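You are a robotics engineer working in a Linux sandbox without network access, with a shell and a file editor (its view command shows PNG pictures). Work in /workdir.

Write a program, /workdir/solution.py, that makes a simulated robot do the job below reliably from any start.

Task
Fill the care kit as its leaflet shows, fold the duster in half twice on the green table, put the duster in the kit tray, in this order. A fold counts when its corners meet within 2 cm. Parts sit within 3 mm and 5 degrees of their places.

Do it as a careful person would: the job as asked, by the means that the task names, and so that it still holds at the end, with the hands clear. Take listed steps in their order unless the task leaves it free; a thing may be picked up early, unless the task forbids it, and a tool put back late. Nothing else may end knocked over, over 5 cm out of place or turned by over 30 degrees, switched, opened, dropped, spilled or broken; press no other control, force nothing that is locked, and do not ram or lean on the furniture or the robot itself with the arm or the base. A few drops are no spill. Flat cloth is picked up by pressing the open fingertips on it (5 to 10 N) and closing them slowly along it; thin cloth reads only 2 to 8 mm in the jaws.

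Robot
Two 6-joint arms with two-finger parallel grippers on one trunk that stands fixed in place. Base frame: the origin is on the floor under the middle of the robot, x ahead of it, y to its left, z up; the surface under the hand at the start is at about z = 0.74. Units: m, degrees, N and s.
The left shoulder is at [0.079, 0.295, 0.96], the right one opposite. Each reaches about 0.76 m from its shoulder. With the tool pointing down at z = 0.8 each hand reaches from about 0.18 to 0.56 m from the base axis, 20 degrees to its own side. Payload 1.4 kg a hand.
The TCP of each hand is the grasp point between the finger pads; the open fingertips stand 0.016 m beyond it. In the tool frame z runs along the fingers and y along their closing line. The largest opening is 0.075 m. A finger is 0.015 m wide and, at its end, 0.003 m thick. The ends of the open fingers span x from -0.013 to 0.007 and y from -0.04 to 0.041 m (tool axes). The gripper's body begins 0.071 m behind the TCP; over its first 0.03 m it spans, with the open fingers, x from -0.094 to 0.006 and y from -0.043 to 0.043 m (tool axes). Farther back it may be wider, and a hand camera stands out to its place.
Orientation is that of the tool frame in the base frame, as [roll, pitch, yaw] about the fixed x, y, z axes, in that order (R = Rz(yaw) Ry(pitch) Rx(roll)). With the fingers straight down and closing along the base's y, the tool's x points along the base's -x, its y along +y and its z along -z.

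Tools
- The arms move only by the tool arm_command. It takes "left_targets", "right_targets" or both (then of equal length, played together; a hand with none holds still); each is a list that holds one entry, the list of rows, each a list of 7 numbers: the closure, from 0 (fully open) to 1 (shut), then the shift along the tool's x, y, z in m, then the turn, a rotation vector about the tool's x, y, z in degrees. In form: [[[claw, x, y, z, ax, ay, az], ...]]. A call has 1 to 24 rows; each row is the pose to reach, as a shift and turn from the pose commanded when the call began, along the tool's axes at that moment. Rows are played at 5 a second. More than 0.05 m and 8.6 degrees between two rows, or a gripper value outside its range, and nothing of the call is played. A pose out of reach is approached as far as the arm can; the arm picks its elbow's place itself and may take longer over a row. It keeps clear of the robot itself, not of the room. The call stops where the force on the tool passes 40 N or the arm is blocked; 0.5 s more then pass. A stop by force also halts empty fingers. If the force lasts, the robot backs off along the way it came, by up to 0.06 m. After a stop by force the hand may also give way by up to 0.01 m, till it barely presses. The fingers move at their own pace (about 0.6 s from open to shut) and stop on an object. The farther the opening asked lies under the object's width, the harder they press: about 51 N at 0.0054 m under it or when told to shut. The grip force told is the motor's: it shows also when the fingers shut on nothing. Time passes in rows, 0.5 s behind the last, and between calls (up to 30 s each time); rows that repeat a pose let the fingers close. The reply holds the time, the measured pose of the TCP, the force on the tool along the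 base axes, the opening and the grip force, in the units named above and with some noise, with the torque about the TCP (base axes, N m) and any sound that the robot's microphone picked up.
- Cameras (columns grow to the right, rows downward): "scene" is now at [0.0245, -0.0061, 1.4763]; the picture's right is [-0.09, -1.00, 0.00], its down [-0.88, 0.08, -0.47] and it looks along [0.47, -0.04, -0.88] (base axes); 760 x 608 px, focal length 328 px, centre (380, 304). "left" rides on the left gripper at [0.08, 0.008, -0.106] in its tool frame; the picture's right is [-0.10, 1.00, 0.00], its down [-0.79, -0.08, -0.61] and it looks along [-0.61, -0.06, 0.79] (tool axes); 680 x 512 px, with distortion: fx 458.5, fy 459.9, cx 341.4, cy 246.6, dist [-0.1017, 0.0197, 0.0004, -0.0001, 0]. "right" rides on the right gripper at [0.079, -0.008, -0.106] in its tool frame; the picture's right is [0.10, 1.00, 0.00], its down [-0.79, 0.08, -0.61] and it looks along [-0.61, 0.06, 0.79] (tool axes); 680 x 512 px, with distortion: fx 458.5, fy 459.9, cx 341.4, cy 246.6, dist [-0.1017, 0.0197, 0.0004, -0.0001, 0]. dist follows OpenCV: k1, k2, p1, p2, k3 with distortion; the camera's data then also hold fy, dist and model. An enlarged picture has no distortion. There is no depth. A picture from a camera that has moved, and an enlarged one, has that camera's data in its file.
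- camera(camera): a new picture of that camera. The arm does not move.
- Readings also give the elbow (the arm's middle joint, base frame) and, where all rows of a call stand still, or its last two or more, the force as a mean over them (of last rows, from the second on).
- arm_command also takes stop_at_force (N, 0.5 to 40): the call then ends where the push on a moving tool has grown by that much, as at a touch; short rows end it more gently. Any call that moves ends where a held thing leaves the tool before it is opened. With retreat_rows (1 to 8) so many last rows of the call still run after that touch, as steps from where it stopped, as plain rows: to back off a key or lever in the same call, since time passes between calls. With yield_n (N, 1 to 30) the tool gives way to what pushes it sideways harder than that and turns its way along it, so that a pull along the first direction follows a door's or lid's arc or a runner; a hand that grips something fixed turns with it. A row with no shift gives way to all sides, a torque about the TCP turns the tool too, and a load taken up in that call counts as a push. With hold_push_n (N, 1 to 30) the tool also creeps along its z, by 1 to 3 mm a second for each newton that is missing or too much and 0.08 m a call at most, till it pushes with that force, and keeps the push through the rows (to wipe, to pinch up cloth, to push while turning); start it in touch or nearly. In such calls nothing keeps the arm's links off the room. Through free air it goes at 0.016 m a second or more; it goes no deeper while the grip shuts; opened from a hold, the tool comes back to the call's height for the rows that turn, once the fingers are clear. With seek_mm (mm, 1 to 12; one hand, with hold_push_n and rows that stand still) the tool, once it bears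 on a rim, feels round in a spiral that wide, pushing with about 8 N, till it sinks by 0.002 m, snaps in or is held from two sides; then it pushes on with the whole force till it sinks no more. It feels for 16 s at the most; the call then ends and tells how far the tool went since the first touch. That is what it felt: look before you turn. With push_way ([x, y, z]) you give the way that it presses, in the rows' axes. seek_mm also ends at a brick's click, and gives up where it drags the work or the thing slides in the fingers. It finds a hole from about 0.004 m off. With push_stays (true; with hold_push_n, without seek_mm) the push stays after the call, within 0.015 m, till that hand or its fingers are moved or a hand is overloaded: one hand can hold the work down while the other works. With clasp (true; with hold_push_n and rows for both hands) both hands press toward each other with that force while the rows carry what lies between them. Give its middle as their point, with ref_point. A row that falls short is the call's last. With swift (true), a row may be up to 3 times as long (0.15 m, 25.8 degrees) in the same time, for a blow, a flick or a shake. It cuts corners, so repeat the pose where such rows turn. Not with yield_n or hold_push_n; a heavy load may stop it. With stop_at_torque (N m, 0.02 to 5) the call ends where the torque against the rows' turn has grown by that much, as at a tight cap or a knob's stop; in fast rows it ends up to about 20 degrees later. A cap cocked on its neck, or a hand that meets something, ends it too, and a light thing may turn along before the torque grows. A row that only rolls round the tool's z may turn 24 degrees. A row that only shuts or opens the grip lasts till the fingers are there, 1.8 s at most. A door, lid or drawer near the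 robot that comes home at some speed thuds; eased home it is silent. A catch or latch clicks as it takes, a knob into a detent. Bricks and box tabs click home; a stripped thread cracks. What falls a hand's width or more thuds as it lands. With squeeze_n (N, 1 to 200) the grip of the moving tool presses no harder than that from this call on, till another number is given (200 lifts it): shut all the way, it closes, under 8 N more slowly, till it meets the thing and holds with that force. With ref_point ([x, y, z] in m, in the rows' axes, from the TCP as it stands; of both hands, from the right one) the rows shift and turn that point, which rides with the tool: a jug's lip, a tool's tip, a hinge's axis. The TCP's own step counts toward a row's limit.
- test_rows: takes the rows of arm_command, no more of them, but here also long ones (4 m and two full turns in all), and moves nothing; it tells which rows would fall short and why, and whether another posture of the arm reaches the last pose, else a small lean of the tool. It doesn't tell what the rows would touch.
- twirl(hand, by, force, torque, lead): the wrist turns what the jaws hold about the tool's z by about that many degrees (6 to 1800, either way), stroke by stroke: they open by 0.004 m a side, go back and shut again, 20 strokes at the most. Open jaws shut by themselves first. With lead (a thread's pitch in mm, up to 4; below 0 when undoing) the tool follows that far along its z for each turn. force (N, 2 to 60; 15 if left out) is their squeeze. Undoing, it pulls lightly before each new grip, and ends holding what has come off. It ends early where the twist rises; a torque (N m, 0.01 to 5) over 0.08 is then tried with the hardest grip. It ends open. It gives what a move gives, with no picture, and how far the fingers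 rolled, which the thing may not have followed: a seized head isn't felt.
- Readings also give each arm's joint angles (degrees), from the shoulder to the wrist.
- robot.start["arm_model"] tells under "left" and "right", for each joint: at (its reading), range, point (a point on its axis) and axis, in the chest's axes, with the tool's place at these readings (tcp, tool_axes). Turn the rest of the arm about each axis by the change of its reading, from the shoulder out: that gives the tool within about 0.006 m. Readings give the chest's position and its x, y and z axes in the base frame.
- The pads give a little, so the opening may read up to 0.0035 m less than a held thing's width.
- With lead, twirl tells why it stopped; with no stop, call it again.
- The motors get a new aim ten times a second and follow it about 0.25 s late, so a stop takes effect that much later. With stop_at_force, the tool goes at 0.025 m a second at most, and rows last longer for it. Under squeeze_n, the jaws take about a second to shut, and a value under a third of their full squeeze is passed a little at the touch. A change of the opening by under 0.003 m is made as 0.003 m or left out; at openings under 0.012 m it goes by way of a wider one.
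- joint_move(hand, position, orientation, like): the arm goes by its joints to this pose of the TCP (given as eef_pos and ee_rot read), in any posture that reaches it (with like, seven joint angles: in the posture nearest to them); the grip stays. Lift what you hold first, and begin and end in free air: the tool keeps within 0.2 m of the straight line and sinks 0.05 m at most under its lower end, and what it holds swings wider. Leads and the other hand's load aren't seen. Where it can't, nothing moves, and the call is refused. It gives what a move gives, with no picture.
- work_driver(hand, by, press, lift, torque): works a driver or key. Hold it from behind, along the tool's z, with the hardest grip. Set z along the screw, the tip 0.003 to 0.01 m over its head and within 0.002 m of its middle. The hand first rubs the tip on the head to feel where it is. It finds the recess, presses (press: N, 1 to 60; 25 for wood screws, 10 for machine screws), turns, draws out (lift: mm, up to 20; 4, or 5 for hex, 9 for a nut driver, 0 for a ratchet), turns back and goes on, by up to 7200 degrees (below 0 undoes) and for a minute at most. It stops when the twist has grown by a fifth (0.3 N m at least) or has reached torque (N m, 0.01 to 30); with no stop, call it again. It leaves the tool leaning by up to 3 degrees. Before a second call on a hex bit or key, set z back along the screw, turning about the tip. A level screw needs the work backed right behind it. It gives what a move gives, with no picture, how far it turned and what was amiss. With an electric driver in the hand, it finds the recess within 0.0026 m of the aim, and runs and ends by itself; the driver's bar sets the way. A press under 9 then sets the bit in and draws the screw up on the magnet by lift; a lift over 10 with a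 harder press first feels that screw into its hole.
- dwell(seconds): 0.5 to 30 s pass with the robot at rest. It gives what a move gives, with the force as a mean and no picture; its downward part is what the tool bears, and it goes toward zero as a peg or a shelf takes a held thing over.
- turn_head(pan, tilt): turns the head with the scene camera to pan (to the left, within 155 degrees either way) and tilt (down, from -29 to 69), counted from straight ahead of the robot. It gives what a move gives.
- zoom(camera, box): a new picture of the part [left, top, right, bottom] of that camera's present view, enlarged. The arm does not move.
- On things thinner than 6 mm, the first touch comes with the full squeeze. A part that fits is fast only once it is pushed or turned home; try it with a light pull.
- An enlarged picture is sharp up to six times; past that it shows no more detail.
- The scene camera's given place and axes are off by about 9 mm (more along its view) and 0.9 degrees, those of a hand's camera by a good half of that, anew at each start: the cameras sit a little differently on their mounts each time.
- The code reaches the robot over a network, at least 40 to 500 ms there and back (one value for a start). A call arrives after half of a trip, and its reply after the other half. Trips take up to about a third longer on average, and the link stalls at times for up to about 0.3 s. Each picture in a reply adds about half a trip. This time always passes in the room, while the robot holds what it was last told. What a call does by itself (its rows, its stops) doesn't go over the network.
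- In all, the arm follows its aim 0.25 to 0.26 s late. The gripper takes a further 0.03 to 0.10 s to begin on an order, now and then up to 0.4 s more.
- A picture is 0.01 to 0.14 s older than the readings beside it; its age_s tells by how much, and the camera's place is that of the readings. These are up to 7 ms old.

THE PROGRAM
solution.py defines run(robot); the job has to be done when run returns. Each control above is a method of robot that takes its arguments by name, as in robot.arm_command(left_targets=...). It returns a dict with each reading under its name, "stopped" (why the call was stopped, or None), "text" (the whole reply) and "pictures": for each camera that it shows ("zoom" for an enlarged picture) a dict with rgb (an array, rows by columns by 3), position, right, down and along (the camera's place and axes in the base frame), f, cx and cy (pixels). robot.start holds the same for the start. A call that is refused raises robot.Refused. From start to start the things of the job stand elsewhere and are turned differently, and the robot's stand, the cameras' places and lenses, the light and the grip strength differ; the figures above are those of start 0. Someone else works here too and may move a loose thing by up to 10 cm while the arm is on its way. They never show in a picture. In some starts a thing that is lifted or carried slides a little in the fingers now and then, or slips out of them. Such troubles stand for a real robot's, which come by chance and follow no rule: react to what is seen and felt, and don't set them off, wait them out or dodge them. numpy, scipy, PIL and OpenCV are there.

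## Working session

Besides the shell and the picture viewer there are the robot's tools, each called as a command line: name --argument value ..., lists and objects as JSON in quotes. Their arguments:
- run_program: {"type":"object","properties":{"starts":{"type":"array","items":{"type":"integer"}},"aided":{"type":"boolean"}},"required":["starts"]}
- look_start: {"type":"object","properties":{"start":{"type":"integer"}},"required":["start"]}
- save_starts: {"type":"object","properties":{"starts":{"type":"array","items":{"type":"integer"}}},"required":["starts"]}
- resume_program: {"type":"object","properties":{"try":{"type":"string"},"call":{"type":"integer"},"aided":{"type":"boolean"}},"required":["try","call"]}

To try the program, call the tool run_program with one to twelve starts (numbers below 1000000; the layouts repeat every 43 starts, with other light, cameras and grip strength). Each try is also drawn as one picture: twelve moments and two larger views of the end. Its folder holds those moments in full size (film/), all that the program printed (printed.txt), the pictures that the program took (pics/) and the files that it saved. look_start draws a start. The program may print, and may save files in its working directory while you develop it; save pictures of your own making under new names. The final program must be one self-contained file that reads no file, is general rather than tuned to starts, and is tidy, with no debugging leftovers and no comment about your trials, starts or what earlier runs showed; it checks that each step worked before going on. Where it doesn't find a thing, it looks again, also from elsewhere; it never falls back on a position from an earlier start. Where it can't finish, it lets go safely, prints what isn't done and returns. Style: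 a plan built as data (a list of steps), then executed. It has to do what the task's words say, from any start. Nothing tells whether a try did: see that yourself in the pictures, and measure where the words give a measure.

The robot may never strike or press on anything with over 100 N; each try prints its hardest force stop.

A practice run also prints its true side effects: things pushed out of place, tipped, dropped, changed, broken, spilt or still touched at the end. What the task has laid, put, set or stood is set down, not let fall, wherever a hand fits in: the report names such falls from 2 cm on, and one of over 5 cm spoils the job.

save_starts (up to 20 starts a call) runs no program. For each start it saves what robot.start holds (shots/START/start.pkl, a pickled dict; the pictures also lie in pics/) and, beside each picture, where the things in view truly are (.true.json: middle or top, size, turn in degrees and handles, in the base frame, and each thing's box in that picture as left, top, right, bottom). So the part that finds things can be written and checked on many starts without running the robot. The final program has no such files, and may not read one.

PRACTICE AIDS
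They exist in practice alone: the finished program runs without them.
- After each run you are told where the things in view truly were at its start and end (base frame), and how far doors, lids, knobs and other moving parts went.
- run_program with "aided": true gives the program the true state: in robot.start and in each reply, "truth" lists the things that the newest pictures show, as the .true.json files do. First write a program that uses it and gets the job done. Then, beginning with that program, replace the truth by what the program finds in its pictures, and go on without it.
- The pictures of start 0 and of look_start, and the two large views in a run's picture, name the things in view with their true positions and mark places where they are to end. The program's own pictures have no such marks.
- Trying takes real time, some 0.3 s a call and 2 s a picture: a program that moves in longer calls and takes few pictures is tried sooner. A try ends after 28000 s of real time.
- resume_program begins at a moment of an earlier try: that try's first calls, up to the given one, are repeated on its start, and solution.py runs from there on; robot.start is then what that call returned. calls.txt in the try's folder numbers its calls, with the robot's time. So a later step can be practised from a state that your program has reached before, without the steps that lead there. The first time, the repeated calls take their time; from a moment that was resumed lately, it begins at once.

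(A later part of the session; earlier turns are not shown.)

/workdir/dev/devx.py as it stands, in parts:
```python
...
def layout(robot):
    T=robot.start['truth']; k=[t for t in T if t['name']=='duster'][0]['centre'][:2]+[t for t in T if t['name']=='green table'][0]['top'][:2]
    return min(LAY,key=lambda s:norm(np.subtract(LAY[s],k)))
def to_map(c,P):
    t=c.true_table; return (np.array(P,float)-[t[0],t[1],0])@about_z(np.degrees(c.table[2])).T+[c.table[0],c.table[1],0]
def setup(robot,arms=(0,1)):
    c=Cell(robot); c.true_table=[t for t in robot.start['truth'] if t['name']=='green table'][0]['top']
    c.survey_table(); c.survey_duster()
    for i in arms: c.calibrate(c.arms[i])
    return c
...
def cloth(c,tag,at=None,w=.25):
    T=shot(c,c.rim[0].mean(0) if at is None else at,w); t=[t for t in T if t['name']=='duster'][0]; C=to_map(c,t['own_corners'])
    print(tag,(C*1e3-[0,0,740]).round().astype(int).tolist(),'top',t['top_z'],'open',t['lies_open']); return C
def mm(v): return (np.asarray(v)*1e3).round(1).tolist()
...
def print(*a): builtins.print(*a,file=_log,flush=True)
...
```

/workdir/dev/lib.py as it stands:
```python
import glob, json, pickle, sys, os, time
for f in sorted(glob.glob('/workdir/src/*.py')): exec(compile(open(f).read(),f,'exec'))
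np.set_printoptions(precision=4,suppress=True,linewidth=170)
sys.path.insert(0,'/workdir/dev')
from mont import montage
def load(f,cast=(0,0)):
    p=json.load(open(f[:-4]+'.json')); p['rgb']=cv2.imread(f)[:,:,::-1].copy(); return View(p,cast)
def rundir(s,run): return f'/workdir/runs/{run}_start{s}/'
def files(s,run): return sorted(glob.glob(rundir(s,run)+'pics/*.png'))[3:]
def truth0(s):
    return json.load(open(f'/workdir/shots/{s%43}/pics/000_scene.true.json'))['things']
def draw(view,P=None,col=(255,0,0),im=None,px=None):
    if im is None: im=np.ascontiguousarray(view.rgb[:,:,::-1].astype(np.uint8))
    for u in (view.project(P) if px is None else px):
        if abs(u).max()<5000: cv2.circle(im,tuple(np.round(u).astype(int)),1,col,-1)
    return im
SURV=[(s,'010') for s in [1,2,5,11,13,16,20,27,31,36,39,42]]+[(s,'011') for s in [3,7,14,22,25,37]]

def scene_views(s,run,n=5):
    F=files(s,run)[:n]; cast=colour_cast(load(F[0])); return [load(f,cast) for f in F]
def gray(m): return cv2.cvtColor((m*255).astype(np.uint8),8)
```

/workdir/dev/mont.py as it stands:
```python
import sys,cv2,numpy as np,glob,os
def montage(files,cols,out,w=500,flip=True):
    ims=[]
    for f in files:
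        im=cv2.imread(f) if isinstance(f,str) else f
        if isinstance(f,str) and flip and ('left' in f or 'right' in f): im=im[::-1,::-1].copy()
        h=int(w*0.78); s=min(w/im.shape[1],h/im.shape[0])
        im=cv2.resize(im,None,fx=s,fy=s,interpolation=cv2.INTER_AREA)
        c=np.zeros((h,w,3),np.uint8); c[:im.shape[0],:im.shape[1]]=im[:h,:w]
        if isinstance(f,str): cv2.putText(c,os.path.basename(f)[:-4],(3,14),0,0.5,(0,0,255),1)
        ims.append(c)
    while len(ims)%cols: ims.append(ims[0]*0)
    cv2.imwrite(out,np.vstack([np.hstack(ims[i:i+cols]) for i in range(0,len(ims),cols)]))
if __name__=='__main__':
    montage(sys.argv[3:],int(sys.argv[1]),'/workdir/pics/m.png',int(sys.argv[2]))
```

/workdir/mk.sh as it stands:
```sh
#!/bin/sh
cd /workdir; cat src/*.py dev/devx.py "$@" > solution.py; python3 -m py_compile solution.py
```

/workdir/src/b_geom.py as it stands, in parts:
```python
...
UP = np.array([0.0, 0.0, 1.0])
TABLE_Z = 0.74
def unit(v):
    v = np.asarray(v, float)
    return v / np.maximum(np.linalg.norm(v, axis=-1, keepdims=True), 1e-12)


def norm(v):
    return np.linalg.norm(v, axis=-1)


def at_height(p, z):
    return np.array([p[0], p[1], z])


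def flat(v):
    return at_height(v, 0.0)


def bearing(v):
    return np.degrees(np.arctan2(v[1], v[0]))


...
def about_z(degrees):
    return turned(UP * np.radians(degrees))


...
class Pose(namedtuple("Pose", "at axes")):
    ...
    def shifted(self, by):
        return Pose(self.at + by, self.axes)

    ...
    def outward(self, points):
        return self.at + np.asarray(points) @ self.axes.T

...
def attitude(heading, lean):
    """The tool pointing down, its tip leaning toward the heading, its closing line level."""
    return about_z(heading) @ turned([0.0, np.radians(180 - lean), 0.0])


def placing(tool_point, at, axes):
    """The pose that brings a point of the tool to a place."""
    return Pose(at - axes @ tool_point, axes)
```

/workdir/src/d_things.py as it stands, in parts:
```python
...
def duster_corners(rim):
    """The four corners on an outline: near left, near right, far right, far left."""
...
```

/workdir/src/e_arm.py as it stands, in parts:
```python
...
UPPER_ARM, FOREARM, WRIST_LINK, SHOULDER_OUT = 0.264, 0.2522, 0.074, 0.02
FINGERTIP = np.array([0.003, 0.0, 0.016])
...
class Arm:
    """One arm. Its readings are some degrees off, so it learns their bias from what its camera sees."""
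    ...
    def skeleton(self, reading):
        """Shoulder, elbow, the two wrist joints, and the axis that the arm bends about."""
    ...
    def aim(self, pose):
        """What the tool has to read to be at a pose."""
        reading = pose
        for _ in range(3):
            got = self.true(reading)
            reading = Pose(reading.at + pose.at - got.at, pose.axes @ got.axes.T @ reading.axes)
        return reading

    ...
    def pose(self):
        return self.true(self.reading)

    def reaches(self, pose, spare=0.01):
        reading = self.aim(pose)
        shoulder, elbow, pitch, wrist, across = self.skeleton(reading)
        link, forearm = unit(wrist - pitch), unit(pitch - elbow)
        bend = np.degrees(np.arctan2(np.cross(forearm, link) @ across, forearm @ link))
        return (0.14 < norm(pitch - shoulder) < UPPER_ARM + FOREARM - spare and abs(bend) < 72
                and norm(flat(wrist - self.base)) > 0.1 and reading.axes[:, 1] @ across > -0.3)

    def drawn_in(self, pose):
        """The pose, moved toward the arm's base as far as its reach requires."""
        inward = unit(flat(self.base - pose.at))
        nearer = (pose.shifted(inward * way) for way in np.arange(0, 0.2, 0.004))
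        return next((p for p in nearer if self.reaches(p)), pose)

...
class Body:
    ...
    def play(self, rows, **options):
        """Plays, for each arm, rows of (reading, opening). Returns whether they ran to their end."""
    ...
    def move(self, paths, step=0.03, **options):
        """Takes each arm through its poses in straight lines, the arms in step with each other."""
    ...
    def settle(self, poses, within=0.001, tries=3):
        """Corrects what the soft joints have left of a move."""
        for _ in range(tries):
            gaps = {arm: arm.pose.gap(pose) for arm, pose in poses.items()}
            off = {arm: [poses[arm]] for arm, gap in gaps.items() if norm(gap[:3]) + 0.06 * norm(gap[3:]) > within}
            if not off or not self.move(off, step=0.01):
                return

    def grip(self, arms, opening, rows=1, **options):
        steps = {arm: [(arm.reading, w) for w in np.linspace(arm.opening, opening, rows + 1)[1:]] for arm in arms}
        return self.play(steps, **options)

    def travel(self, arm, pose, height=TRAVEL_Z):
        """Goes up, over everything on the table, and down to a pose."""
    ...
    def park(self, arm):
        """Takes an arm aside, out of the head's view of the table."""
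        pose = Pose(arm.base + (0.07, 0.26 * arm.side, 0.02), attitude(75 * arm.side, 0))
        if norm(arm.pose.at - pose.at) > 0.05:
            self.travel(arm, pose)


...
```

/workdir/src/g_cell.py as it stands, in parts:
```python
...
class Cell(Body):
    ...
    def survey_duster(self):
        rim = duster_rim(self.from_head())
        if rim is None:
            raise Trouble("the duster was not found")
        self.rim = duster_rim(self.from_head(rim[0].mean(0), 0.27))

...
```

```bash
cd /workdir && python3 - <<'E'
import re
s=open('src/e_arm.py').read()
old=s[s.index("    def reaches("):s.index("    def drawn_in(")]
new='''    def leeway(self, pose):
        """How far a pose is inside the arm's limits, a degree of a joint counting as 2 mm. Below 0 it is outside."""
        reading = self.aim(pose)
        shoulder, elbow, pitch, wrist, across = self.skeleton(reading)
        link, forearm, span = unit(wrist - pitch), unit(pitch - elbow), norm(pitch - shoulder)
        bend = np.degrees(np.arctan2(np.cross(forearm, link) @ across, forearm @ link))
        roll = np.degrees(np.arccos(np.clip(reading.axes[:, 0] @ np.cross(across, link), -1, 1)))
        return min(UPPER_ARM + FOREARM - span, span - 0.13, norm(flat(wrist - self.base)) - 0.09,
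                   0.002 * (80 - abs(bend)), 0.002 * (118 - roll))

    def reaches(self, pose, spare=0.01):
        return self.leeway(pose) > spare

'''
open('src/e_arm.py','w').write(s.replace(old,new))
E
cat > dev/t20.py <<'E'
exec(open('dev/lib.py').read())
st=pickle.load(open('shots/0/start.pkl','rb'))
L,R=Arm('left',st),Arm('right',st)
for a in (L,R): a.aim=lambda p:p
def best(a,at,hd,leans):
    for l in leans:
        v=a.leeway(placing(FINGERTIP,at,attitude(hd,l)))
        if v>.012: return l
    return None
# where may a strip's middle lie, turned by th, for crease 2 with facing hands at lean 28
for th in (30,40,50,60,70,90):
  for sg in (1,-1):
    t=th*sg; print('theta',t)
    ax=about_z(90+t)[:,0]  # strip axis toward the left hand's end
    u=about_z(t)[:,0]*sg   # crease 2, toward left
    for x in (.34,.40,.46,.52):
        row=''
        for y in np.arange(.30,-.16,-.04):
            M=np.array([x,y,.74])
            c2=best(L,M+u*.062,bearing(-u),[28]) is not None and best(R,M-u*.062,bearing(u),[28]) is not None
            ch='.'
            if c2:
                ch='2'
                for w in (1,-1):
                    E=M+u*.08*w
                    hl,hr=(bearing(-ax),bearing(ax))
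                    f=all(best(a,E+ax*.135*a.side+d,h,range(0,31,5)) is not None for a,h in((L,hl),(R,hr)) for d in(0*UP,UP*.17-u*w*.19))
                    h=bearing(-ax*sg)
                    e=all(best(a,E+ax*.135*a.side+d,h,range(0,41,5)) is not None for a in(L,R) for d in(0*UP,UP*.17-u*w*.19))
                    if f: ch='F' if ch in'2F' else 'B'
                    if e: ch='E' if ch in'2E' else 'B'
            row+=ch
        print('  ',x,row)
E
python3 dev/t20.py | paste - - - - - 
```

```text
theta 30	   0.34 ............	   0.4 ............	   0.46 ............	   0.52 ............
theta -30	   0.34 ............	   0.4 ............	   0.46 ............	   0.52 ............
theta 40	   0.34 .......2EE..	   0.4 ............	   0.46 ............	   0.52 ............
theta -40	   0.34 ......EE2...	   0.4 ............	   0.46 ............	   0.52 ............
theta 50	   0.34 ......2EEEEE	   0.4 ......22E...	   0.46 ............	   0.52 ............
theta -50	   0.34 ....EEEEE2..	   0.4 .......E22..	   0.46 ............	   0.52 ............
theta 60	   0.34 ....222EEEEE	   0.4 .....222EEEE	   0.46 ............	   0.52 ............
theta -60	   0.34 ...EEEEEE222	   0.4 ....EEEE222.	   0.46 ............	   0.52 ............
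theta 70	   0.34 ...2222EEEEE	   0.4 ...22222EEEE	   0.46 ...2222222E.	   0.52 ............
theta -70	   0.34 ..EEEEEEE222	   0.4 ...EEEEE2222	   0.46 .....E222222	   0.52 ............
theta 90	   0.34 .22222EEEEEE	   0.4 ..22222EEEEE	   0.46 ...222222222	   0.52 ......2222..
theta -90	   0.34 .222EEEEEE22	   0.4 ..22EEEEE222	   0.46 ...222222222	   0.52 ......2222..
```

```bash
cd /workdir
cat > dev/x4.py <<'E'
def press(c,poses,ws,force=7,n=10,sweep={}):
    """sweep: arm -> shift while closing"""
    for arm,p in poses.items(): c.grip([arm],ws[arm]); c.travel(arm,p.shifted(UP*.03),height=.85)
    low={a:p.shifted(UP*.009) for a,p in poses.items()}
    c.move({a:[p] for a,p in low.items()},step=.01); c.settle(low)
    way=np.mean([a.reading.axes.T@-UP for a in poses],0).tolist()
    c.play({a:[(a.reading,ws[a])]*6 for a in poses},hold_push_n=force,push_way=way); A=[mm(a.pose.outward(FINGERTIP)-p.outward(FINGERTIP)) for a,p in poses.items()]
    c.play({a:[(a.reading.shifted(sweep.get(a,0*UP)*k),ws[a]*(1-k)) for k in np.linspace(0,1,n+1)[1:]] for a in poses},hold_push_n=force,push_way=way); W=[a.width for a in poses]
    c.grip(list(poses),0,3); B=[mm(a.pose.outward(FINGERTIP)-p.outward(FINGERTIP)) for a,p in poses.items()]
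    print(' pinch pressed',A,'shut',B,'width',W,[a.width for a in poses])
    return {a:p.shifted(sweep.get(a,0*UP)) for a,p in poses.items()}
def shifts(top,end): return [UP*.03,flat(top)*.4+UP*top[2]*.75,top,end]
def lay(c,poses,top,end,tag,w=.014,at=None):
    way=unit(flat(end-top)); print(' leeway',[mm([a.leeway(p.shifted(v)) for v in [0*UP]+shifts(top,end)]) for a,p in poses.items()])
    c.move({a:[p.shifted(v) for v in shifts(top,end)[:3]] for a,p in poses.items()},step=.02); print(' up',[a.width for a in poses],c.stopped); cloth(c,tag+' up',at)
    c.move({a:[p.shifted(end)] for a,p in poses.items()},step=.015); cloth(c,tag+' laid',at)
    c.grip(list(poses),w,3)
    c.move({a:[a.drawn_in(p.shifted(v)) for v in (end+way*.008+UP*.008,end+way*.012+UP*.04)] for a,p in poses.items()},step=.01)
    for a in reversed(list(poses)): c.park(a)
def crease(K,i,j,k,l):
    """K[i]->K[j], K[k]->K[l]"""
    m1,m2=(K[i]+K[j])/2,(K[k]+K[l])/2; u=unit(flat(m2-m1)); n=unit(flat(K[j]-K[i]+K[l]-K[k])); v=np.cross(n,UP); v*=np.sign(v@u)
    u=unit(u*norm(m2-m1)**2+v*norm(K[j]-K[i])**2); M=at_height((m1+m2)/2,TABLE_Z); return M,u
def ends(rim,M,u,band=.022):
    d=rim[0]-M; near=abs(d@np.cross(UP,u))<band; t=d@u
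    return t[near&(t<0)].max(),t[near&(t>0)].min()
def spread(C): return mm(max(norm(p-q) for p in C for q in C))
def first_fold(c,w=.04,lean=12,bias=-.003):
    K=duster_corners(c.rim); cloth(c,'start')
    M,u=crease(K,1,2,0,3); t0,t1=ends(c.rim,M,u); n=np.cross(u,UP); M=M+n*bias
    poses={c.left:placing(FINGERTIP,M+u*(t1-.022),attitude(bearing(-u),lean)),c.right:placing(FINGERTIP,M+u*(t0+.022),attitude(bearing(u),lean))}
    end=np.array([max(.475,c.table[0]-.308+.17),max(0,c.table[1]+.035),.746])-M; top=end-n*.19+UP*.17
    press(c,poses,{a:w for a in poses}); lay(c,poses,top,end,'f1')
    C=cloth(c,'fold1'); print('GAPS',mm(C[0]-C[3]),mm(C[1]-C[2])); return C
def experiment(robot):
    s=layout(robot); c=setup(robot)
    wn,fn,mode,d,cm,cd={0:(.04,7,'edge',.02,'edge',.02),7:(.035,7,'edge',.014,'edge',.028),8:(.04,10,'on',.03,'on',.04),27:(.04,7,'edge',.026,'corner',.03),20:(.03,10,'edge',.02,'low',.022),40:(.035,10,'on',.022,'edge1',.022)}[s]
    C=first_fold(c)
    c.survey_duster(); K=duster_corners(c.rim); ey=unit(flat(C[0]+C[3]-C[1]-C[2])); ex=np.cross(ey,UP); M=at_height(C.mean(0),TABLE_Z)+ex*.08
    t0,t1=ends(c.rim,M,ex); print('strip',t0,t1,M)
    near,far=c.left,c.right
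    P={near:placing(FINGERTIP,M+ex*(t0+.018),attitude(bearing(ex),26))}; ws={near:wn}; sweep={}
    if mode=='edge':
        ws[far]=d+.01; P[far]=placing(FINGERTIP,M+ex*(t1-d+ws[far]/2),attitude(bearing(ey),24)); sweep[far]=-ex*ws[far]/2
    else:
        ws[far]=d; P[far]=placing(FINGERTIP,M+ex*(t1-.009-d/2),attitude(bearing(ey),24)); sweep[far]=-ex*d/2
    P=press(c,{far:P[far],near:P[near]},ws,fn,sweep=sweep); cloth(c,'pinched')
    end=ey*(max(-.09,c.table[1]-.148+.04)-M[1])+UP*.008; top=end+ey*.19+UP*.165-ex*.03
    lay(c,P,top,end,'f2',.016)
    C=cloth(c,'fold2'); print('SPREAD',spread(C))
    c.survey_duster(); K=duster_corners(c.rim); M=at_height(K.mean(0),TABLE_Z); a=c.right; print('square',mm(K))
    ey=unit(flat(K[0]+K[3]-K[1]-K[2])); ex=np.cross(ey,UP)
    goal=to_map(c,[c.true_table[0]-.146,c.true_table[1]-.266,.74])
    out={'corner':unit(ex-ey),'edge1':ex}.get(cm,-ey); t=ends(c.rim,M,out,.008)[1]; hd=bearing(out)+90
    w=cd if cm=='on' else cd+.01; at=M+out*(t-.009-w/2 if cm=='on' else t-cd+w/2)
    P={a:next(p for p in(placing(FINGERTIP,at,attitude(hd,l)) for l in range(10,50,2)) if a.reaches(p))}
    P=press(c,P,{a:w},8,sweep={a:-out*w/2}); end=flat(goal-M)+out*(cd*.5)+UP*.012; L=.2 if cm=='corner' else .145
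    if cm=='low':
        c.move({a:[P[a].shifted(v) for v in(UP*.03,UP*.10-out*.01,flat(end)-out*.09+UP*.10)]},step=.015); cloth(c,'up',goal); c.move({a:[P[a].shifted(end)]},step=.015)
    else:
        top=flat(end)-out*(L+.01)+UP*(L+.025)
        c.move({a:[a.drawn_in(P[a].shifted(v)) for v in(UP*.03,-out*.06+UP*(L+.04),top+UP*.025)]},step=.02); cloth(c,'up',goal); print(a.width)
        c.move({a:[a.drawn_in(P[a].shifted(v)) for v in(top,end)]},step=.015)
    cloth(c,'laid',goal,.2); c.grip([a],.02,3); c.move({a:[a.pose.shifted(UP*.05)]},step=.01); c.park(a)
    C=cloth(c,'tray',goal,.2); print('SPREAD',spread(C))
E
./mk.sh dev/x4.py
```

```text
(no output)
```

run_program --starts '[0,7,8,27,20,40]' --aided true

```text
start 0: the program ran to its end; ended at 204 s after 118 calls; force stops 0; side effects: none; picture: runs/015_start0/film.png
truly, at the start (base frame, m): polish tin middle [0.356, 0.335, 0.755], turned 120.0 degrees; oil bottle middle [0.445, 0.283, 0.779], turned 68.0 degrees; buffing brush middle [0.637, 0.288, 0.759], turned 42.0 degrees; filler stick middle [0.701, 0.227, 0.765], turned -64.0 degrees; filler stick middle [0.264, 0.264, 0.765], turned -78.0 degrees; duster middle [0.423, 0.032, 0.74], its own corners [[0.253, 0.196, 0.741], [0.262, -0.128, 0.741], [0.585, -0.125, 0.741], [0.576, 0.198, 0.741]], 100% lying open; green table top [0.535, -0.02, 0.74], turned -90.0 degrees; kit tray top [0.389, -0.286, 0.745], turned -90.0 degrees; kit tray middle [0.43, -0.286, 0.753], turned -90.0 degrees
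truly, at the end (base frame, m): polish tin middle [0.356, 0.335, 0.755], turned 120.0 degrees; oil bottle middle [0.445, 0.283, 0.779], turned 68.0 degrees; buffing brush middle [0.637, 0.288, 0.759], turned 42.0 degrees; filler stick middle [0.701, 0.227, 0.765], turned -64.0 degrees; filler stick middle [0.264, 0.264, 0.765], turned -78.0 degrees; duster middle [0.419, 0.002, 0.742], its own corners [[0.322, 0.16, 0.741], [0.354, -0.159, 0.741], [0.371, -0.164, 0.741], [0.332, 0.154, 0.741]], 50% lying open; green table top [0.535, -0.02, 0.74], turned -90.0 degrees; kit tray top [0.389, -0.286, 0.745], turned -90.0 degrees

start 7: the program ran to its end; ended at 210 s after 118 calls; force stops 0; side effects: none; picture: runs/015_start7/film.png
truly, at the start (base frame, m): polish tin middle [0.378, 0.229, 0.755], turned -151.0 degrees; oil bottle middle [0.523, 0.293, 0.779], turned -14.0 degrees; buffing brush middle [0.482, 0.182, 0.759], turned 55.0 degrees; filler stick middle [0.337, 0.336, 0.765], turned -87.0 degrees; filler stick middle [0.419, 0.32, 0.765], turned 170.0 degrees; duster middle [0.445, -0.034, 0.74], its own corners [[0.276, 0.131, 0.741], [0.283, -0.193, 0.741], [0.606, -0.191, 0.741], [0.599, 0.131, 0.741]], 100% lying open; green table top [0.535, -0.07, 0.74], turned -90.0 degrees; kit tray top [0.389, -0.336, 0.745], turned -90.0 degrees; kit tray middle [0.43, -0.336, 0.753], turned -90.0 degrees
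truly, at the end (base frame, m): duster middle [0.36, -0.023, 0.751], its own corners [[0.249, 0.007, 0.741], [0.297, -0.041, 0.741], [0.249, 0.008, 0.741], [0.266, 0.017, 0.742]], 26% lying open; green table top [0.535, -0.07, 0.74], turned -90.0 degrees; kit tray top [0.389, -0.336, 0.745], turned -90.0 degrees; kit tray middle [0.43, -0.336, 0.753], turned -90.0 degrees; care kit leaflet middle [0.727, -0.259, 0.873], turned -85.0 degrees

start 8: the program ran to its end; ended at 228 s after 115 calls; force stops 0; side effects: none; picture: runs/015_start8/film.png
truly, at the start (base frame, m): polish tin middle [0.301, 0.248, 0.755], turned 179.0 degrees; oil bottle middle [0.621, 0.328, 0.779], turned 78.0 degrees; buffing brush middle [0.386, 0.275, 0.759], turned 40.0 degrees; filler stick middle [0.478, 0.333, 0.765], turned -32.0 degrees; filler stick middle [0.456, 0.285, 0.765], turned -167.0 degrees; duster middle [0.434, 0.024, 0.74], its own corners [[0.269, 0.193, 0.741], [0.268, -0.131, 0.741], [0.591, -0.137, 0.741], [0.592, 0.186, 0.741]], 100% lying open; green table top [0.535, -0.02, 0.74], turned -90.0 degrees; kit tray top [0.389, -0.286, 0.745], turned -90.0 degrees; kit tray middle [0.43, -0.286, 0.753], turned -90.0 degrees
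truly, at the end (base frame, m): polish tin middle [0.301, 0.248, 0.755], turned 179.0 degrees; oil bottle middle [0.621, 0.328, 0.779], turned 78.0 degrees; buffing brush middle [0.386, 0.275, 0.759], turned 40.0 degrees; filler stick middle [0.478, 0.333, 0.765], turned -32.0 degrees; filler stick middle [0.456, 0.285, 0.765], turned -167.0 degrees; duster middle [0.391, -0.295, 0.754], its own corners [[0.293, -0.217, 0.746], [0.353, -0.229, 0.746], [0.335, -0.254, 0.746], [0.313, -0.206, 0.746]], 25% lying open; green table top [0.535, -0.02, 0.74], turned -90.0 degrees; kit tray top [0.389, -0.286, 0.745], turned -90.0 degrees

start 27: the program ran to its end; ended at 210 s after 123 calls; force stops 0; side effects: none; picture: runs/015_start27/film.png
truly, at the start (base frame, m): polish tin middle [0.417, 0.148, 0.755], turned -64.0 degrees; oil bottle middle [0.382, 0.221, 0.779], turned 175.0 degrees; buffing brush middle [0.72, 0.247, 0.759], turned 121.0 degrees; filler stick middle [0.648, 0.2, 0.765], turned -154.0 degrees; filler stick middle [0.585, 0.283, 0.765], turned 63.0 degrees; duster middle [0.459, -0.087, 0.74], its own corners [[0.286, 0.073, 0.741], [0.301, -0.25, 0.741], [0.624, -0.241, 0.741], [0.608, 0.082, 0.741]], 100% lying open; green table top [0.585, -0.12, 0.74], turned -90.0 degrees; kit tray top [0.439, -0.386, 0.745], turned -90.0 degrees; kit tray middle [0.48, -0.386, 0.753], turned -90.0 degrees
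truly, at the end (base frame, m): buffing brush middle [0.72, 0.247, 0.759], turned 121.0 degrees; filler stick middle [0.648, 0.2, 0.765], turned -154.0 degrees; filler stick middle [0.585, 0.283, 0.765], turned 63.0 degrees; duster middle [0.41, -0.023, 0.742], its own corners [[0.319, 0.139, 0.741], [0.341, -0.179, 0.741], [0.361, -0.191, 0.741], [0.32, 0.122, 0.741]], 52% lying open; green table top [0.585, -0.12, 0.74], turned -90.0 degrees; kit tray top [0.439, -0.386, 0.745], turned -90.0 degrees; kit tray middle [0.48, -0.386, 0.753], turned -90.0 degrees; care kit leaflet middle [0.767, -0.287, 0.873], turned -91.0 degrees

start 20: the program ran to its end; ended at 252 s after 118 calls; force stops 0; side effects: none; picture: runs/015_start20/film.png
truly, at the start (base frame, m): polish tin middle [0.699, 0.158, 0.755], turned 107.0 degrees; oil bottle middle [0.356, 0.321, 0.779], turned -22.0 degrees; buffing brush middle [0.277, 0.382, 0.759], turned -9.0 degrees; filler stick middle [0.501, 0.25, 0.765], turned -168.0 degrees; filler stick middle [0.353, 0.246, 0.765], turned -26.0 degrees; duster middle [0.42, 0.011, 0.74], its own corners [[0.242, 0.168, 0.741], [0.265, -0.155, 0.741], [0.587, -0.139, 0.741], [0.565, 0.183, 0.741]], 100% lying open; green table top [0.535, -0.02, 0.74], turned -90.0 degrees; kit tray top [0.389, -0.286, 0.745], turned -90.0 degrees; kit tray middle [0.43, -0.286, 0.753], turned -90.0 degrees
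truly, at the end (base frame, m): polish tin middle [0.699, 0.158, 0.755], turned 107.0 degrees; oil bottle middle [0.356, 0.321, 0.779], turned -22.0 degrees; buffing brush middle [0.277, 0.382, 0.759], turned -9.0 degrees; duster middle [0.417, 0.001, 0.742], its own corners [[0.323, 0.161, 0.741], [0.346, -0.157, 0.741], [0.376, -0.167, 0.741], [0.329, 0.148, 0.741]], 52% lying open; green table top [0.535, -0.02, 0.74], turned -90.0 degrees; kit tray top [0.389, -0.286, 0.745], turned -90.0 degrees; kit tray middle [0.43, -0.286, 0.753], turned -90.0 degrees; care kit leaflet middle [0.731, -0.186, 0.873], turned -94.0 degrees

start 40: the program ran to its end; ended at 228 s after 121 calls; force stops 0; side effects: none; picture: runs/015_start40/film.png
truly, at the start (base frame, m): polish tin middle [0.332, 0.296, 0.755], turned -31.0 degrees; oil bottle middle [0.498, 0.185, 0.779], turned -155.0 degrees; buffing brush middle [0.431, 0.193, 0.759], turned 131.0 degrees; filler stick middle [0.339, 0.221, 0.765], turned -108.0 degrees; filler stick middle [0.578, 0.343, 0.765], turned -178.0 degrees; duster middle [0.422, -0.031, 0.74], its own corners [[0.246, 0.128, 0.741], [0.264, -0.195, 0.741], [0.587, -0.183, 0.741], [0.569, 0.139, 0.741]], 100% lying open; green table top [0.535, -0.07, 0.74], turned -90.0 degrees; kit tray top [0.389, -0.336, 0.745], turned -90.0 degrees; kit tray middle [0.43, -0.336, 0.753], turned -90.0 degrees
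truly, at the end (base frame, m): polish tin middle [0.332, 0.296, 0.755], turned -31.0 degrees; oil bottle middle [0.498, 0.185, 0.779], turned -155.0 degrees; buffing brush middle [0.431, 0.193, 0.759], turned 131.0 degrees; filler stick middle [0.339, 0.221, 0.765], turned -108.0 degrees; filler stick middle [0.578, 0.343, 0.765], turned -178.0 degrees; duster middle [0.412, -0.052, 0.745], its own corners [[0.322, 0.045, 0.741], [0.34, -0.018, 0.741], [0.35, 0.021, 0.741], [0.329, 0.038, 0.741]], 30% lying open; green table top [0.535, -0.07, 0.74], turned -90.0 degrees; kit tray top [0.389, -0.336, 0.745], turned -90.0 degrees
```

```bash
cd /workdir && for s in 0 7 8 27 20 40; do echo "== $s"; grep -v "^start\|^real\|^square" runs/015_start$s/log.txt | cut -c1-200; grep -h "out of reach\|stopped in" runs/015_start$s/replies.txt | cut -c1-170 | head -4; done
```

```text
== 0
 pinch pressed [[-0.2, 0.7, -0.1], [-0.9, -1.0, -1.4]] shut [[4.3, -0.6, -0.1], [2.9, 1.1, -1.6]] width [0.0018, 0.0018] [0.0018, 0.0018]
 leeway [[68.6, 57.5, 25.8, 13.5, 45.5], [75.1, 64.5, 34.4, 21.6, 55.5]]
 up [0.0018, 0.0018] None
f1 up [[274, 179, 29], [287, -144, 34], [290, -154, 45], [277, 168, 33]] top 0.928 open 0.12
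f1 laid [[324, 180, 1], [343, -143, 1], [367, -154, 1], [328, 167, 1]] top 0.767 open 0.5
fold1 [[324, 180, 1], [343, -143, 1], [367, -154, 1], [328, 167, 1]] top 0.77 open 0.53
GAPS [-4.2, 12.9, 0.0] [-24.2, 11.6, 0.0]
strip -0.0815875695300307 0.07582066228852702 [0.42 0.02 0.74]
 pinch pressed [[0.5, 2.1, -0.7], [1.1, -0.8, 1.5]] shut [[-9.0, 3.1, -0.5], [5.4, -3.0, 1.7]] width [0.0, 0.0] [0.0, 0.0]
pinched [[319, 172, 1], [344, -139, 1], [367, -150, 1], [325, 159, 1]] top 0.77 open 0.52
 leeway [[55.1, 48.6, 9.9, -28.4, 62.0], [95.1, 84.2, 51.7, 39.4, 52.5]]
 up [0.0, 0.0] None
f2 up [[320, 174, 1], [344, -141, 1], [368, -152, 1], [325, 161, 1]] top 0.77 open 0.53
f2 laid [[322, 175, 1], [345, -145, 1], [371, -156, 1], [328, 162, 1]] top 0.761 open 0.52
fold2 [[322, 175, 1], [345, -145, 1], [371, -156, 1], [328, 162, 1]] top 0.763 open 0.52
SPREAD 334.9
 pinch pressed [[0.6, 0.3, -1.4]] shut [[0.2, 10.6, -1.1]] width [0.0] [0.0]
up [[317, 166, 1], [354, -153, 1], [371, -157, 1], [327, 160, 1]] top 0.764 open 0.5
0.0
laid [[317, 166, 1], [354, -153, 1], [371, -157, 1], [327, 160, 1]] top 0.764 open 0.5
tray [[317, 166, 1], [354, -153, 1], [371, -157, 1], [327, 160, 1]] top 0.764 open 0.5
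SPREAD 327.7
left hand out of reach, approached as far as the arm can: row 19 (row 19: the arm would meet the other arm; short by 0.025 m and 3.0 degrees)
left hand out of reach, approached as far as the arm can: row 4 (row 4: the arm would meet the other arm; short by 0.01 m and 0.0 degrees)
left hand out of reach, approached as far as the arm can: row 1 (row 1: the arm would meet the other arm; short by 0.007 m and 0.0 degrees)
== 7
 pinch pressed [[-1.2, 0.6, -1.1], [0.2, 0.6, -1.2]] shut [[1.9, 0.4, -1.0], [1.2, 1.2, -1.0]] width [0.0019, 0.0019] [0.0019, 0.0019]
 leeway [[43.7, 34.0, 12.4, 6.6, 28.6], [62.9, 52.4, 24.9, 13.9, 46.8]]
 up [0.0019, 0.0019] None
f1 up [[277, 158, 28], [286, -166, 27], [287, -170, 25], [293, 151, 34]] top 0.926 open 0.07
f1 laid [[323, 160, 2], [335, -163, 1], [337, -166, 1], [333, 156, 1]] top 0.764 open 0.5
fold1 [[323, 160, 1], [335, -164, 1], [337, -166, 1], [333, 156, 1]] top 0.754 open 0.53
GAPS [-10.1, 3.8, 0.0] [-2.0, 2.0, 0.0]
strip -0.08334460891795506 0.07784709994203219 [ 0.412 -0.002  0.74 ]
 pinch pressed [[1.6, 1.3, 0.4], [0.9, 2.0, 0.3]] shut [[-5.9, 3.5, 0.7], [5.5, -1.5, 0.4]] width [0.0, 0.0021] [0.0, 0.0021]
pinched [[307, 134, 1], [326, -145, 1], [330, -152, 1], [319, 135, 1]] top 0.758 open 0.5
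 leeway [[54.3, 45.1, 4.6, -32.4, 58.2], [84.8, 74.3, 45.6, 36.2, 50.2]]
 up [0.0, 0.0021] None
f2 up [[246, 119, 37], [291, 15, 39], [239, 94, 24], [259, 102, 23]] top 0.911 open 0.16
f2 laid [[247, 11, 1], [295, -33, 1], [247, 15, 1], [263, 23, 2]] top 0.771 open 0.26
fold2 [[246, 14, 1], [295, -33, 1], [246, 15, 1], [263, 25, 2]] top 0.771 open 0.26
SPREAD 68.6
 pinch pressed [[-66.3, -141.8, 123.2]] shut [[-68.0, -141.6, 120.7]] width [0.034] [0.0]
up [[246, 14, 1], [295, -33, 1], [246, 15, 1], [263, 25, 2]] top 0.771 open 0.26
0.0
laid [[246, 14, 1], [295, -33, 1], [246, 15, 1], [263, 25, 2]] top 0.771 open 0.26
tray [[246, 14, 1], [295, -33, 1], [246, 15, 1], [263, 25, 2]] top 0.771 open 0.26
SPREAD 68.6
right hand out of reach, approached as far as the arm can: row 11 (row 11: the arm can't take that pose from this posture; short by 0.011 m and 0.0 degrees)
left hand out of reach, approached as far as the arm can: row 3 (row 3: the arm would meet the other arm; short by 0.024 m and 0.0 degrees)
right hand out of reach, approached as far as the arm can: row 16 (row 16: the arm would meet the other arm; short by 0.022 m and 4.0 degrees)
right hand out of reach, approached as far as the arm can: row 1 (row 1: the arm would meet the other arm; short by 0.009 m and 1.0 degrees)
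== 8
 pinch pressed [[-0.5, -0.6, -0.3], [-0.7, 1.4, -1.0]] shut [[3.3, -0.4, -0.2], [2.0, 1.7, -0.6]] width [0.0021, 0.0018] [0.0021, 0.0018]
 leeway [[65.7, 55.0, 25.6, 14.0, 46.0], [54.6, 44.6, 19.0, 10.1, 35.9]]
 up [0.0021, 0.0018] None
f1 up [[286, 172, 28], [274, -150, 30], [282, -153, 27], [291, 166, 34]] top 0.927 open 0.07
f1 laid [[333, 170, 2], [330, -154, 1], [332, -155, 1], [343, 166, 1]] top 0.762 open 0.5
fold1 [[333, 170, 2], [330, -154, 1], [332, -155, 1], [343, 165, 1]] top 0.754 open 0.53
GAPS [-10.0, 5.1, 1.0] [-2.0, 1.0, 0.0]
strip -0.08439677860172921 0.07718408600159112 [0.414 0.005 0.74 ]
 pinch pressed [[-0.4, 1.1, 0.0], [2.2, -1.3, 1.5]] shut [[-4.1, 6.3, 0.1], [8.3, -4.3, 1.4]] width [0.0018, 0.0018] [0.0018, 0.0018]
pinched [[315, 142, 2], [335, -139, 1], [337, -144, 1], [325, 140, 1]] top 0.757 open 0.46
 leeway [[50.4, 41.3, -0.9, -36.0, 58.3], [105.1, 93.8, 60.2, 47.0, 71.8]]
 up [0.0018, 0.0018] None
f2 up [[291, 103, 15], [301, 61, 21], [300, 61, 12], [286, 100, 15]] top 0.912 open 0.15
f2 laid [[312, 56, 1], [329, 16, 1], [341, 38, 1], [315, 53, 1]] top 0.765 open 0.26
fold2 [[311, 57, 1], [329, 17, 1], [341, 38, 1], [315, 54, 1]] top 0.766 open 0.27
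SPREAD 43.0
 pinch pressed [[0.1, -0.4, -0.1]] shut [[-0.1, 16.0, 1.2]] width [0.0075] [0.0075]
up [[299, -170, 60], [345, -218, 34], [324, -202, 61], [313, -174, 45]] top 0.954 open 0.1
0.0027
laid [[290, -229, 6], [349, -239, 6], [330, -264, 6], [309, -217, 6]] top 0.784 open 0.24
tray [[289, -225, 6], [349, -238, 6], [330, -263, 6], [309, -214, 6]] top 0.783 open 0.25
SPREAD 61.2
right hand out of reach, approached as far as the arm can: row 11 (row 11: joint 4 at its end (1 is at the shoulder); short by 0.019 m and 0.0 degrees)
left hand out of reach, approached as far as the arm can: row 2 (row 2: the arm would meet the other arm; short by 0.018 m and 0.0 degrees)
== 27
 pinch pressed [[-0.8, -0.6, -0.2], [-0.3, -0.7, -1.0]] shut [[3.6, -2.3, 1.0], [3.8, 0.6, 0.4]] width [0.0039, 0.0042] [0.0017, 0.0017]
 leeway [[51.8, 42.2, 25.4, 19.6, 53.4], [50.4, 40.2, 16.5, 8.6, 40.1]]
 up [0.0017, 0.0017] None
f1 up [[275, 152, 30], [290, -172, 35], [293, -183, 48], [285, 138, 33]] top 0.93 open 0.11
f1 laid [[324, 150, 22], [339, -171, 1], [367, -183, 1], [326, 138, 1]] top 0.768 open 0.49
fold1 [[325, 154, 8], [342, -170, 1], [367, -182, 1], [326, 138, 1]] top 0.771 open 0.52
GAPS [-0.4, 16.0, 7.0] [-24.3, 12.5, 0.0]
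strip -0.0837187012460787 0.076175628669799 [ 0.42  -0.008  0.74 ]
 pinch pressed [[0.4, 1.5, 0.1], [2.3, -2.4, 1.1]] shut [[-12.1, 2.9, 0.1], [5.9, -4.0, 0.9]] width [0.0, 0.0] [0.0, 0.0]
pinched [[319, 146, 1], [344, -166, 1], [369, -180, 1], [322, 130, 1]] top 0.771 open 0.52
 leeway [[48.5, 39.2, 0.6, -39.2, 49.6], [90.4, 79.9, 51.4, 41.3, 57.5]]
 up [0.0, 0.0] stopped in row 4 (left hand): the held thing left the tool; the commanded pose is now the measured one
f2 up [[320, 147, 1], [344, -168, 1], [369, -181, 1], [322, 130, 1]] top 0.771 open 0.52
f2 laid [[320, 147, 1], [344, -168, 1], [369, -181, 1], [322, 130, 1]] top 0.771 open 0.52
fold2 [[320, 147, 1], [349, -171, 1], [370, -182, 1], [322, 130, 1]] top 0.761 open 0.52
SPREAD 332.7
 pinch pressed [[-98.5, -193.3, 128.4]] shut [[-98.8, -193.6, 128.1]] width [0.0361] [0.0]
up [[320, 147, 1], [349, -171, 1], [370, -182, 1], [322, 130, 1]] top 0.761 open 0.52
0.0
laid [[320, 147, 1], [349, -171, 1], [370, -182, 1], [322, 130, 1]] top 0.761 open 0.52
tray [[320, 147, 1], [349, -171, 1], [370, -182, 1], [322, 130, 1]] top 0.761 open 0.52
SPREAD 332.7
stopped in row 9 (right hand): the held thing left the tool; the commanded pose is now the measured one
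left hand out of reach, approached as far as the arm can: row 19 (row 19: the arm would meet the other arm; short by 0.015 m and 2.0 degrees)
stopped in row 4 (left hand): the held thing left the tool; the commanded pose is now the measured one
left hand out of reach, approached as far as the arm can: row 2 (row 2: the arm would meet the other arm; short by 0.032 m and 0.0 degrees)
== 20
 pinch pressed [[-0.3, 0.3, -0.1], [-0.3, -0.2, -1.6]] shut [[2.6, -0.2, 0.5], [3.1, 0.8, -1.0]] width [0.0017, 0.0019] [0.0017, 0.0019]
 leeway [[80.9, 69.5, 35.6, 21.5, 59.4], [68.3, 57.7, 27.6, 15.7, 45.1]]
 up [0.0017, 0.0019] None
f1 up [[281, 156, 28], [302, -167, 37], [304, -176, 46], [284, 144, 33]] top 0.93 open 0.11
f1 laid [[320, 155, 1], [342, -167, 1], [368, -177, 1], [325, 143, 1]] top 0.764 open 0.5
fold1 [[322, 153, 1], [340, -169, 1], [371, -178, 1], [326, 140, 1]] top 0.762 open 0.52
GAPS [-3.9, 13.0, 0.0] [-31.0, 9.1, 0.0]
strip -0.0833244524815628 0.07563506404627073 [ 0.42  -0.006  0.74 ]
 pinch pressed [[0.3, 1.5, -1.5], [1.6, -0.7, 2.0]] shut [[-7.9, 3.4, -1.4], [6.6, -5.1, 1.2]] width [0.0, 0.0] [0.0, 0.0]
pinched [[319, 147, 1], [344, -165, 1], [374, -177, 1], [325, 135, 1]] top 0.762 open 0.52
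 leeway [[48.9, 39.6, -2.6, -31.8, 52.1], [97.4, 86.5, 55.7, 43.9, 64.9]]
 up [0.0, 0.0] None
f2 up [[321, 149, 1], [344, -167, 1], [374, -178, 1], [327, 137, 1]] top 0.764 open 0.52
f2 laid [[322, 150, 1], [344, -168, 1], [374, -178, 1], [328, 137, 1]] top 0.761 open 0.52
fold2 [[322, 150, 1], [344, -168, 1], [374, -178, 1], [328, 137, 1]] top 0.764 open 0.52
SPREAD 332.3
 pinch pressed [[-71.4, -132.4, 117.2]] shut [[-72.1, -131.7, 114.9]] width [0.0286] [0.0]
up [[322, 150, 1], [344, -168, 1], [374, -178, 1], [328, 137, 1]] top 0.764 open 0.52
laid [[322, 150, 1], [344, -168, 1], [374, -178, 1], [328, 137, 1]] top 0.764 open 0.52
tray [[322, 150, 1], [344, -168, 1], [374, -178, 1], [328, 137, 1]] top 0.764 open 0.52
SPREAD 332.3
left hand out of reach, approached as far as the arm can: row 19 (row 19: the arm would meet the other arm; short by 0.01 m and 1.0 degrees)
right hand out of reach, approached as far as the arm can: row 10 (row 10: the arm can't take that pose from this posture; short by 0.004 m and 0.0 degrees)
left hand out of reach, approached as far as the arm can: row 2 (row 2: the arm would meet the other arm; short by 0.04 m and 0.0 degrees)
right hand out of reach, approached as far as the arm can: row 14 (row 14: the arm would meet the other arm; short by 0.019 m and 3.0 degrees)
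== 40
 pinch pressed [[0.5, -1.0, -1.5], [0.7, 0.8, -0.0]] shut [[2.9, -1.3, -1.5], [1.4, 1.5, 0.1]] width [0.0018, 0.002] [0.0018, 0.002]
 leeway [[67.8, 57.3, 27.5, 16.4, 45.5], [62.1, 51.4, 20.8, 9.1, 35.9]]
 up [0.0018, 0.002] None
f1 up [[260, 152, 28], [291, -169, 27], [292, -171, 26], [271, 140, 32]] top 0.926 open 0.09
f1 laid [[320, 155, 1], [340, -168, 1], [345, -168, 1], [339, 151, 1]] top 0.765 open 0.49
fold1 [[320, 155, 1], [340, -169, 1], [345, -168, 1], [339, 151, 1]] top 0.765 open 0.53
GAPS [-19.1, 4.8, 0.0] [-5.0, -0.1, 0.0]
strip -0.08298890922057588 0.07648684517383725 [ 0.416 -0.005  0.74 ]
 pinch pressed [[-0.4, 0.3, 0.2], [1.8, -0.1, 0.0]] shut [[-4.4, 4.8, 2.3], [9.2, -4.3, 1.5]] width [0.0022, 0.0044] [0.0012, 0.002]
pinched [[309, 128, 1], [337, -154, 1], [344, -160, 1], [327, 129, 1]] top 0.76 open 0.47
 leeway [[50.4, 41.1, 0.9, -36.7, 53.7], [91.4, 80.9, 51.9, 42.1, 58.0]]
 up [0.0012, 0.002] None
f2 up [[275, 121, 30], [308, 51, 29], [304, 60, 17], [281, 80, 23]] top 0.918 open 0.09
f2 laid [[310, 53, 1], [329, -7, 1], [338, 32, 1], [316, 46, 1]] top 0.761 open 0.29
fold2 [[310, 50, 1], [329, -11, 1], [337, 28, 1], [316, 44, 1]] top 0.767 open 0.28
SPREAD 63.6
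 pinch pressed [[-0.8, -1.7, 0.1]] shut [[-12.6, -1.5, 0.7]] width [0.0] [0.0]
up [[315, 53, 1], [334, -10, 1], [343, 30, 1], [322, 46, 1]] top 0.767 open 0.3
0.0
laid [[315, 53, 1], [334, -10, 1], [343, 30, 1], [322, 46, 1]] top 0.767 open 0.3
tray [[315, 53, 1], [334, -10, 1], [343, 30, 1], [322, 46, 1]] top 0.767 open 0.3
SPREAD 65.5
left hand out of reach, approached as far as the arm can: row 19 (row 19: the arm would meet the other arm; short by 0.016 m and 2.0 degrees)
stopped in row 9 (right hand): the held thing left the tool; the commanded pose is now the measured one
right hand out of reach, approached as far as the arm can: row 11 (row 11: the arm would meet the other arm; short by 0.014 m and 0.0 degrees)
left hand out of reach, approached as far as the arm can: row 2 (row 2: the arm would meet the other arm; short by 0.006 m and 0.0 degrees)
```

```bash
cd /workdir && F=$(ls runs/015_start0/pics/*zoom.png | tail -11 | head -6); echo $F; python3 dev/mont.py 2 760 runs/013_start7/pics/080_left.png runs/013_start7/pics/088_left.png runs/013_start7/pics/108_right.png $(ls runs/015_start0/pics/*zoom.png | tail -9 | head -1)
```

```text
runs/015_start0/pics/082_zoom.png runs/015_start0/pics/091_zoom.png runs/015_start0/pics/093_zoom.png runs/015_start0/pics/109_zoom.png runs/015_start0/pics/111_zoom.png runs/015_start0/pics/113_zoom.png
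```

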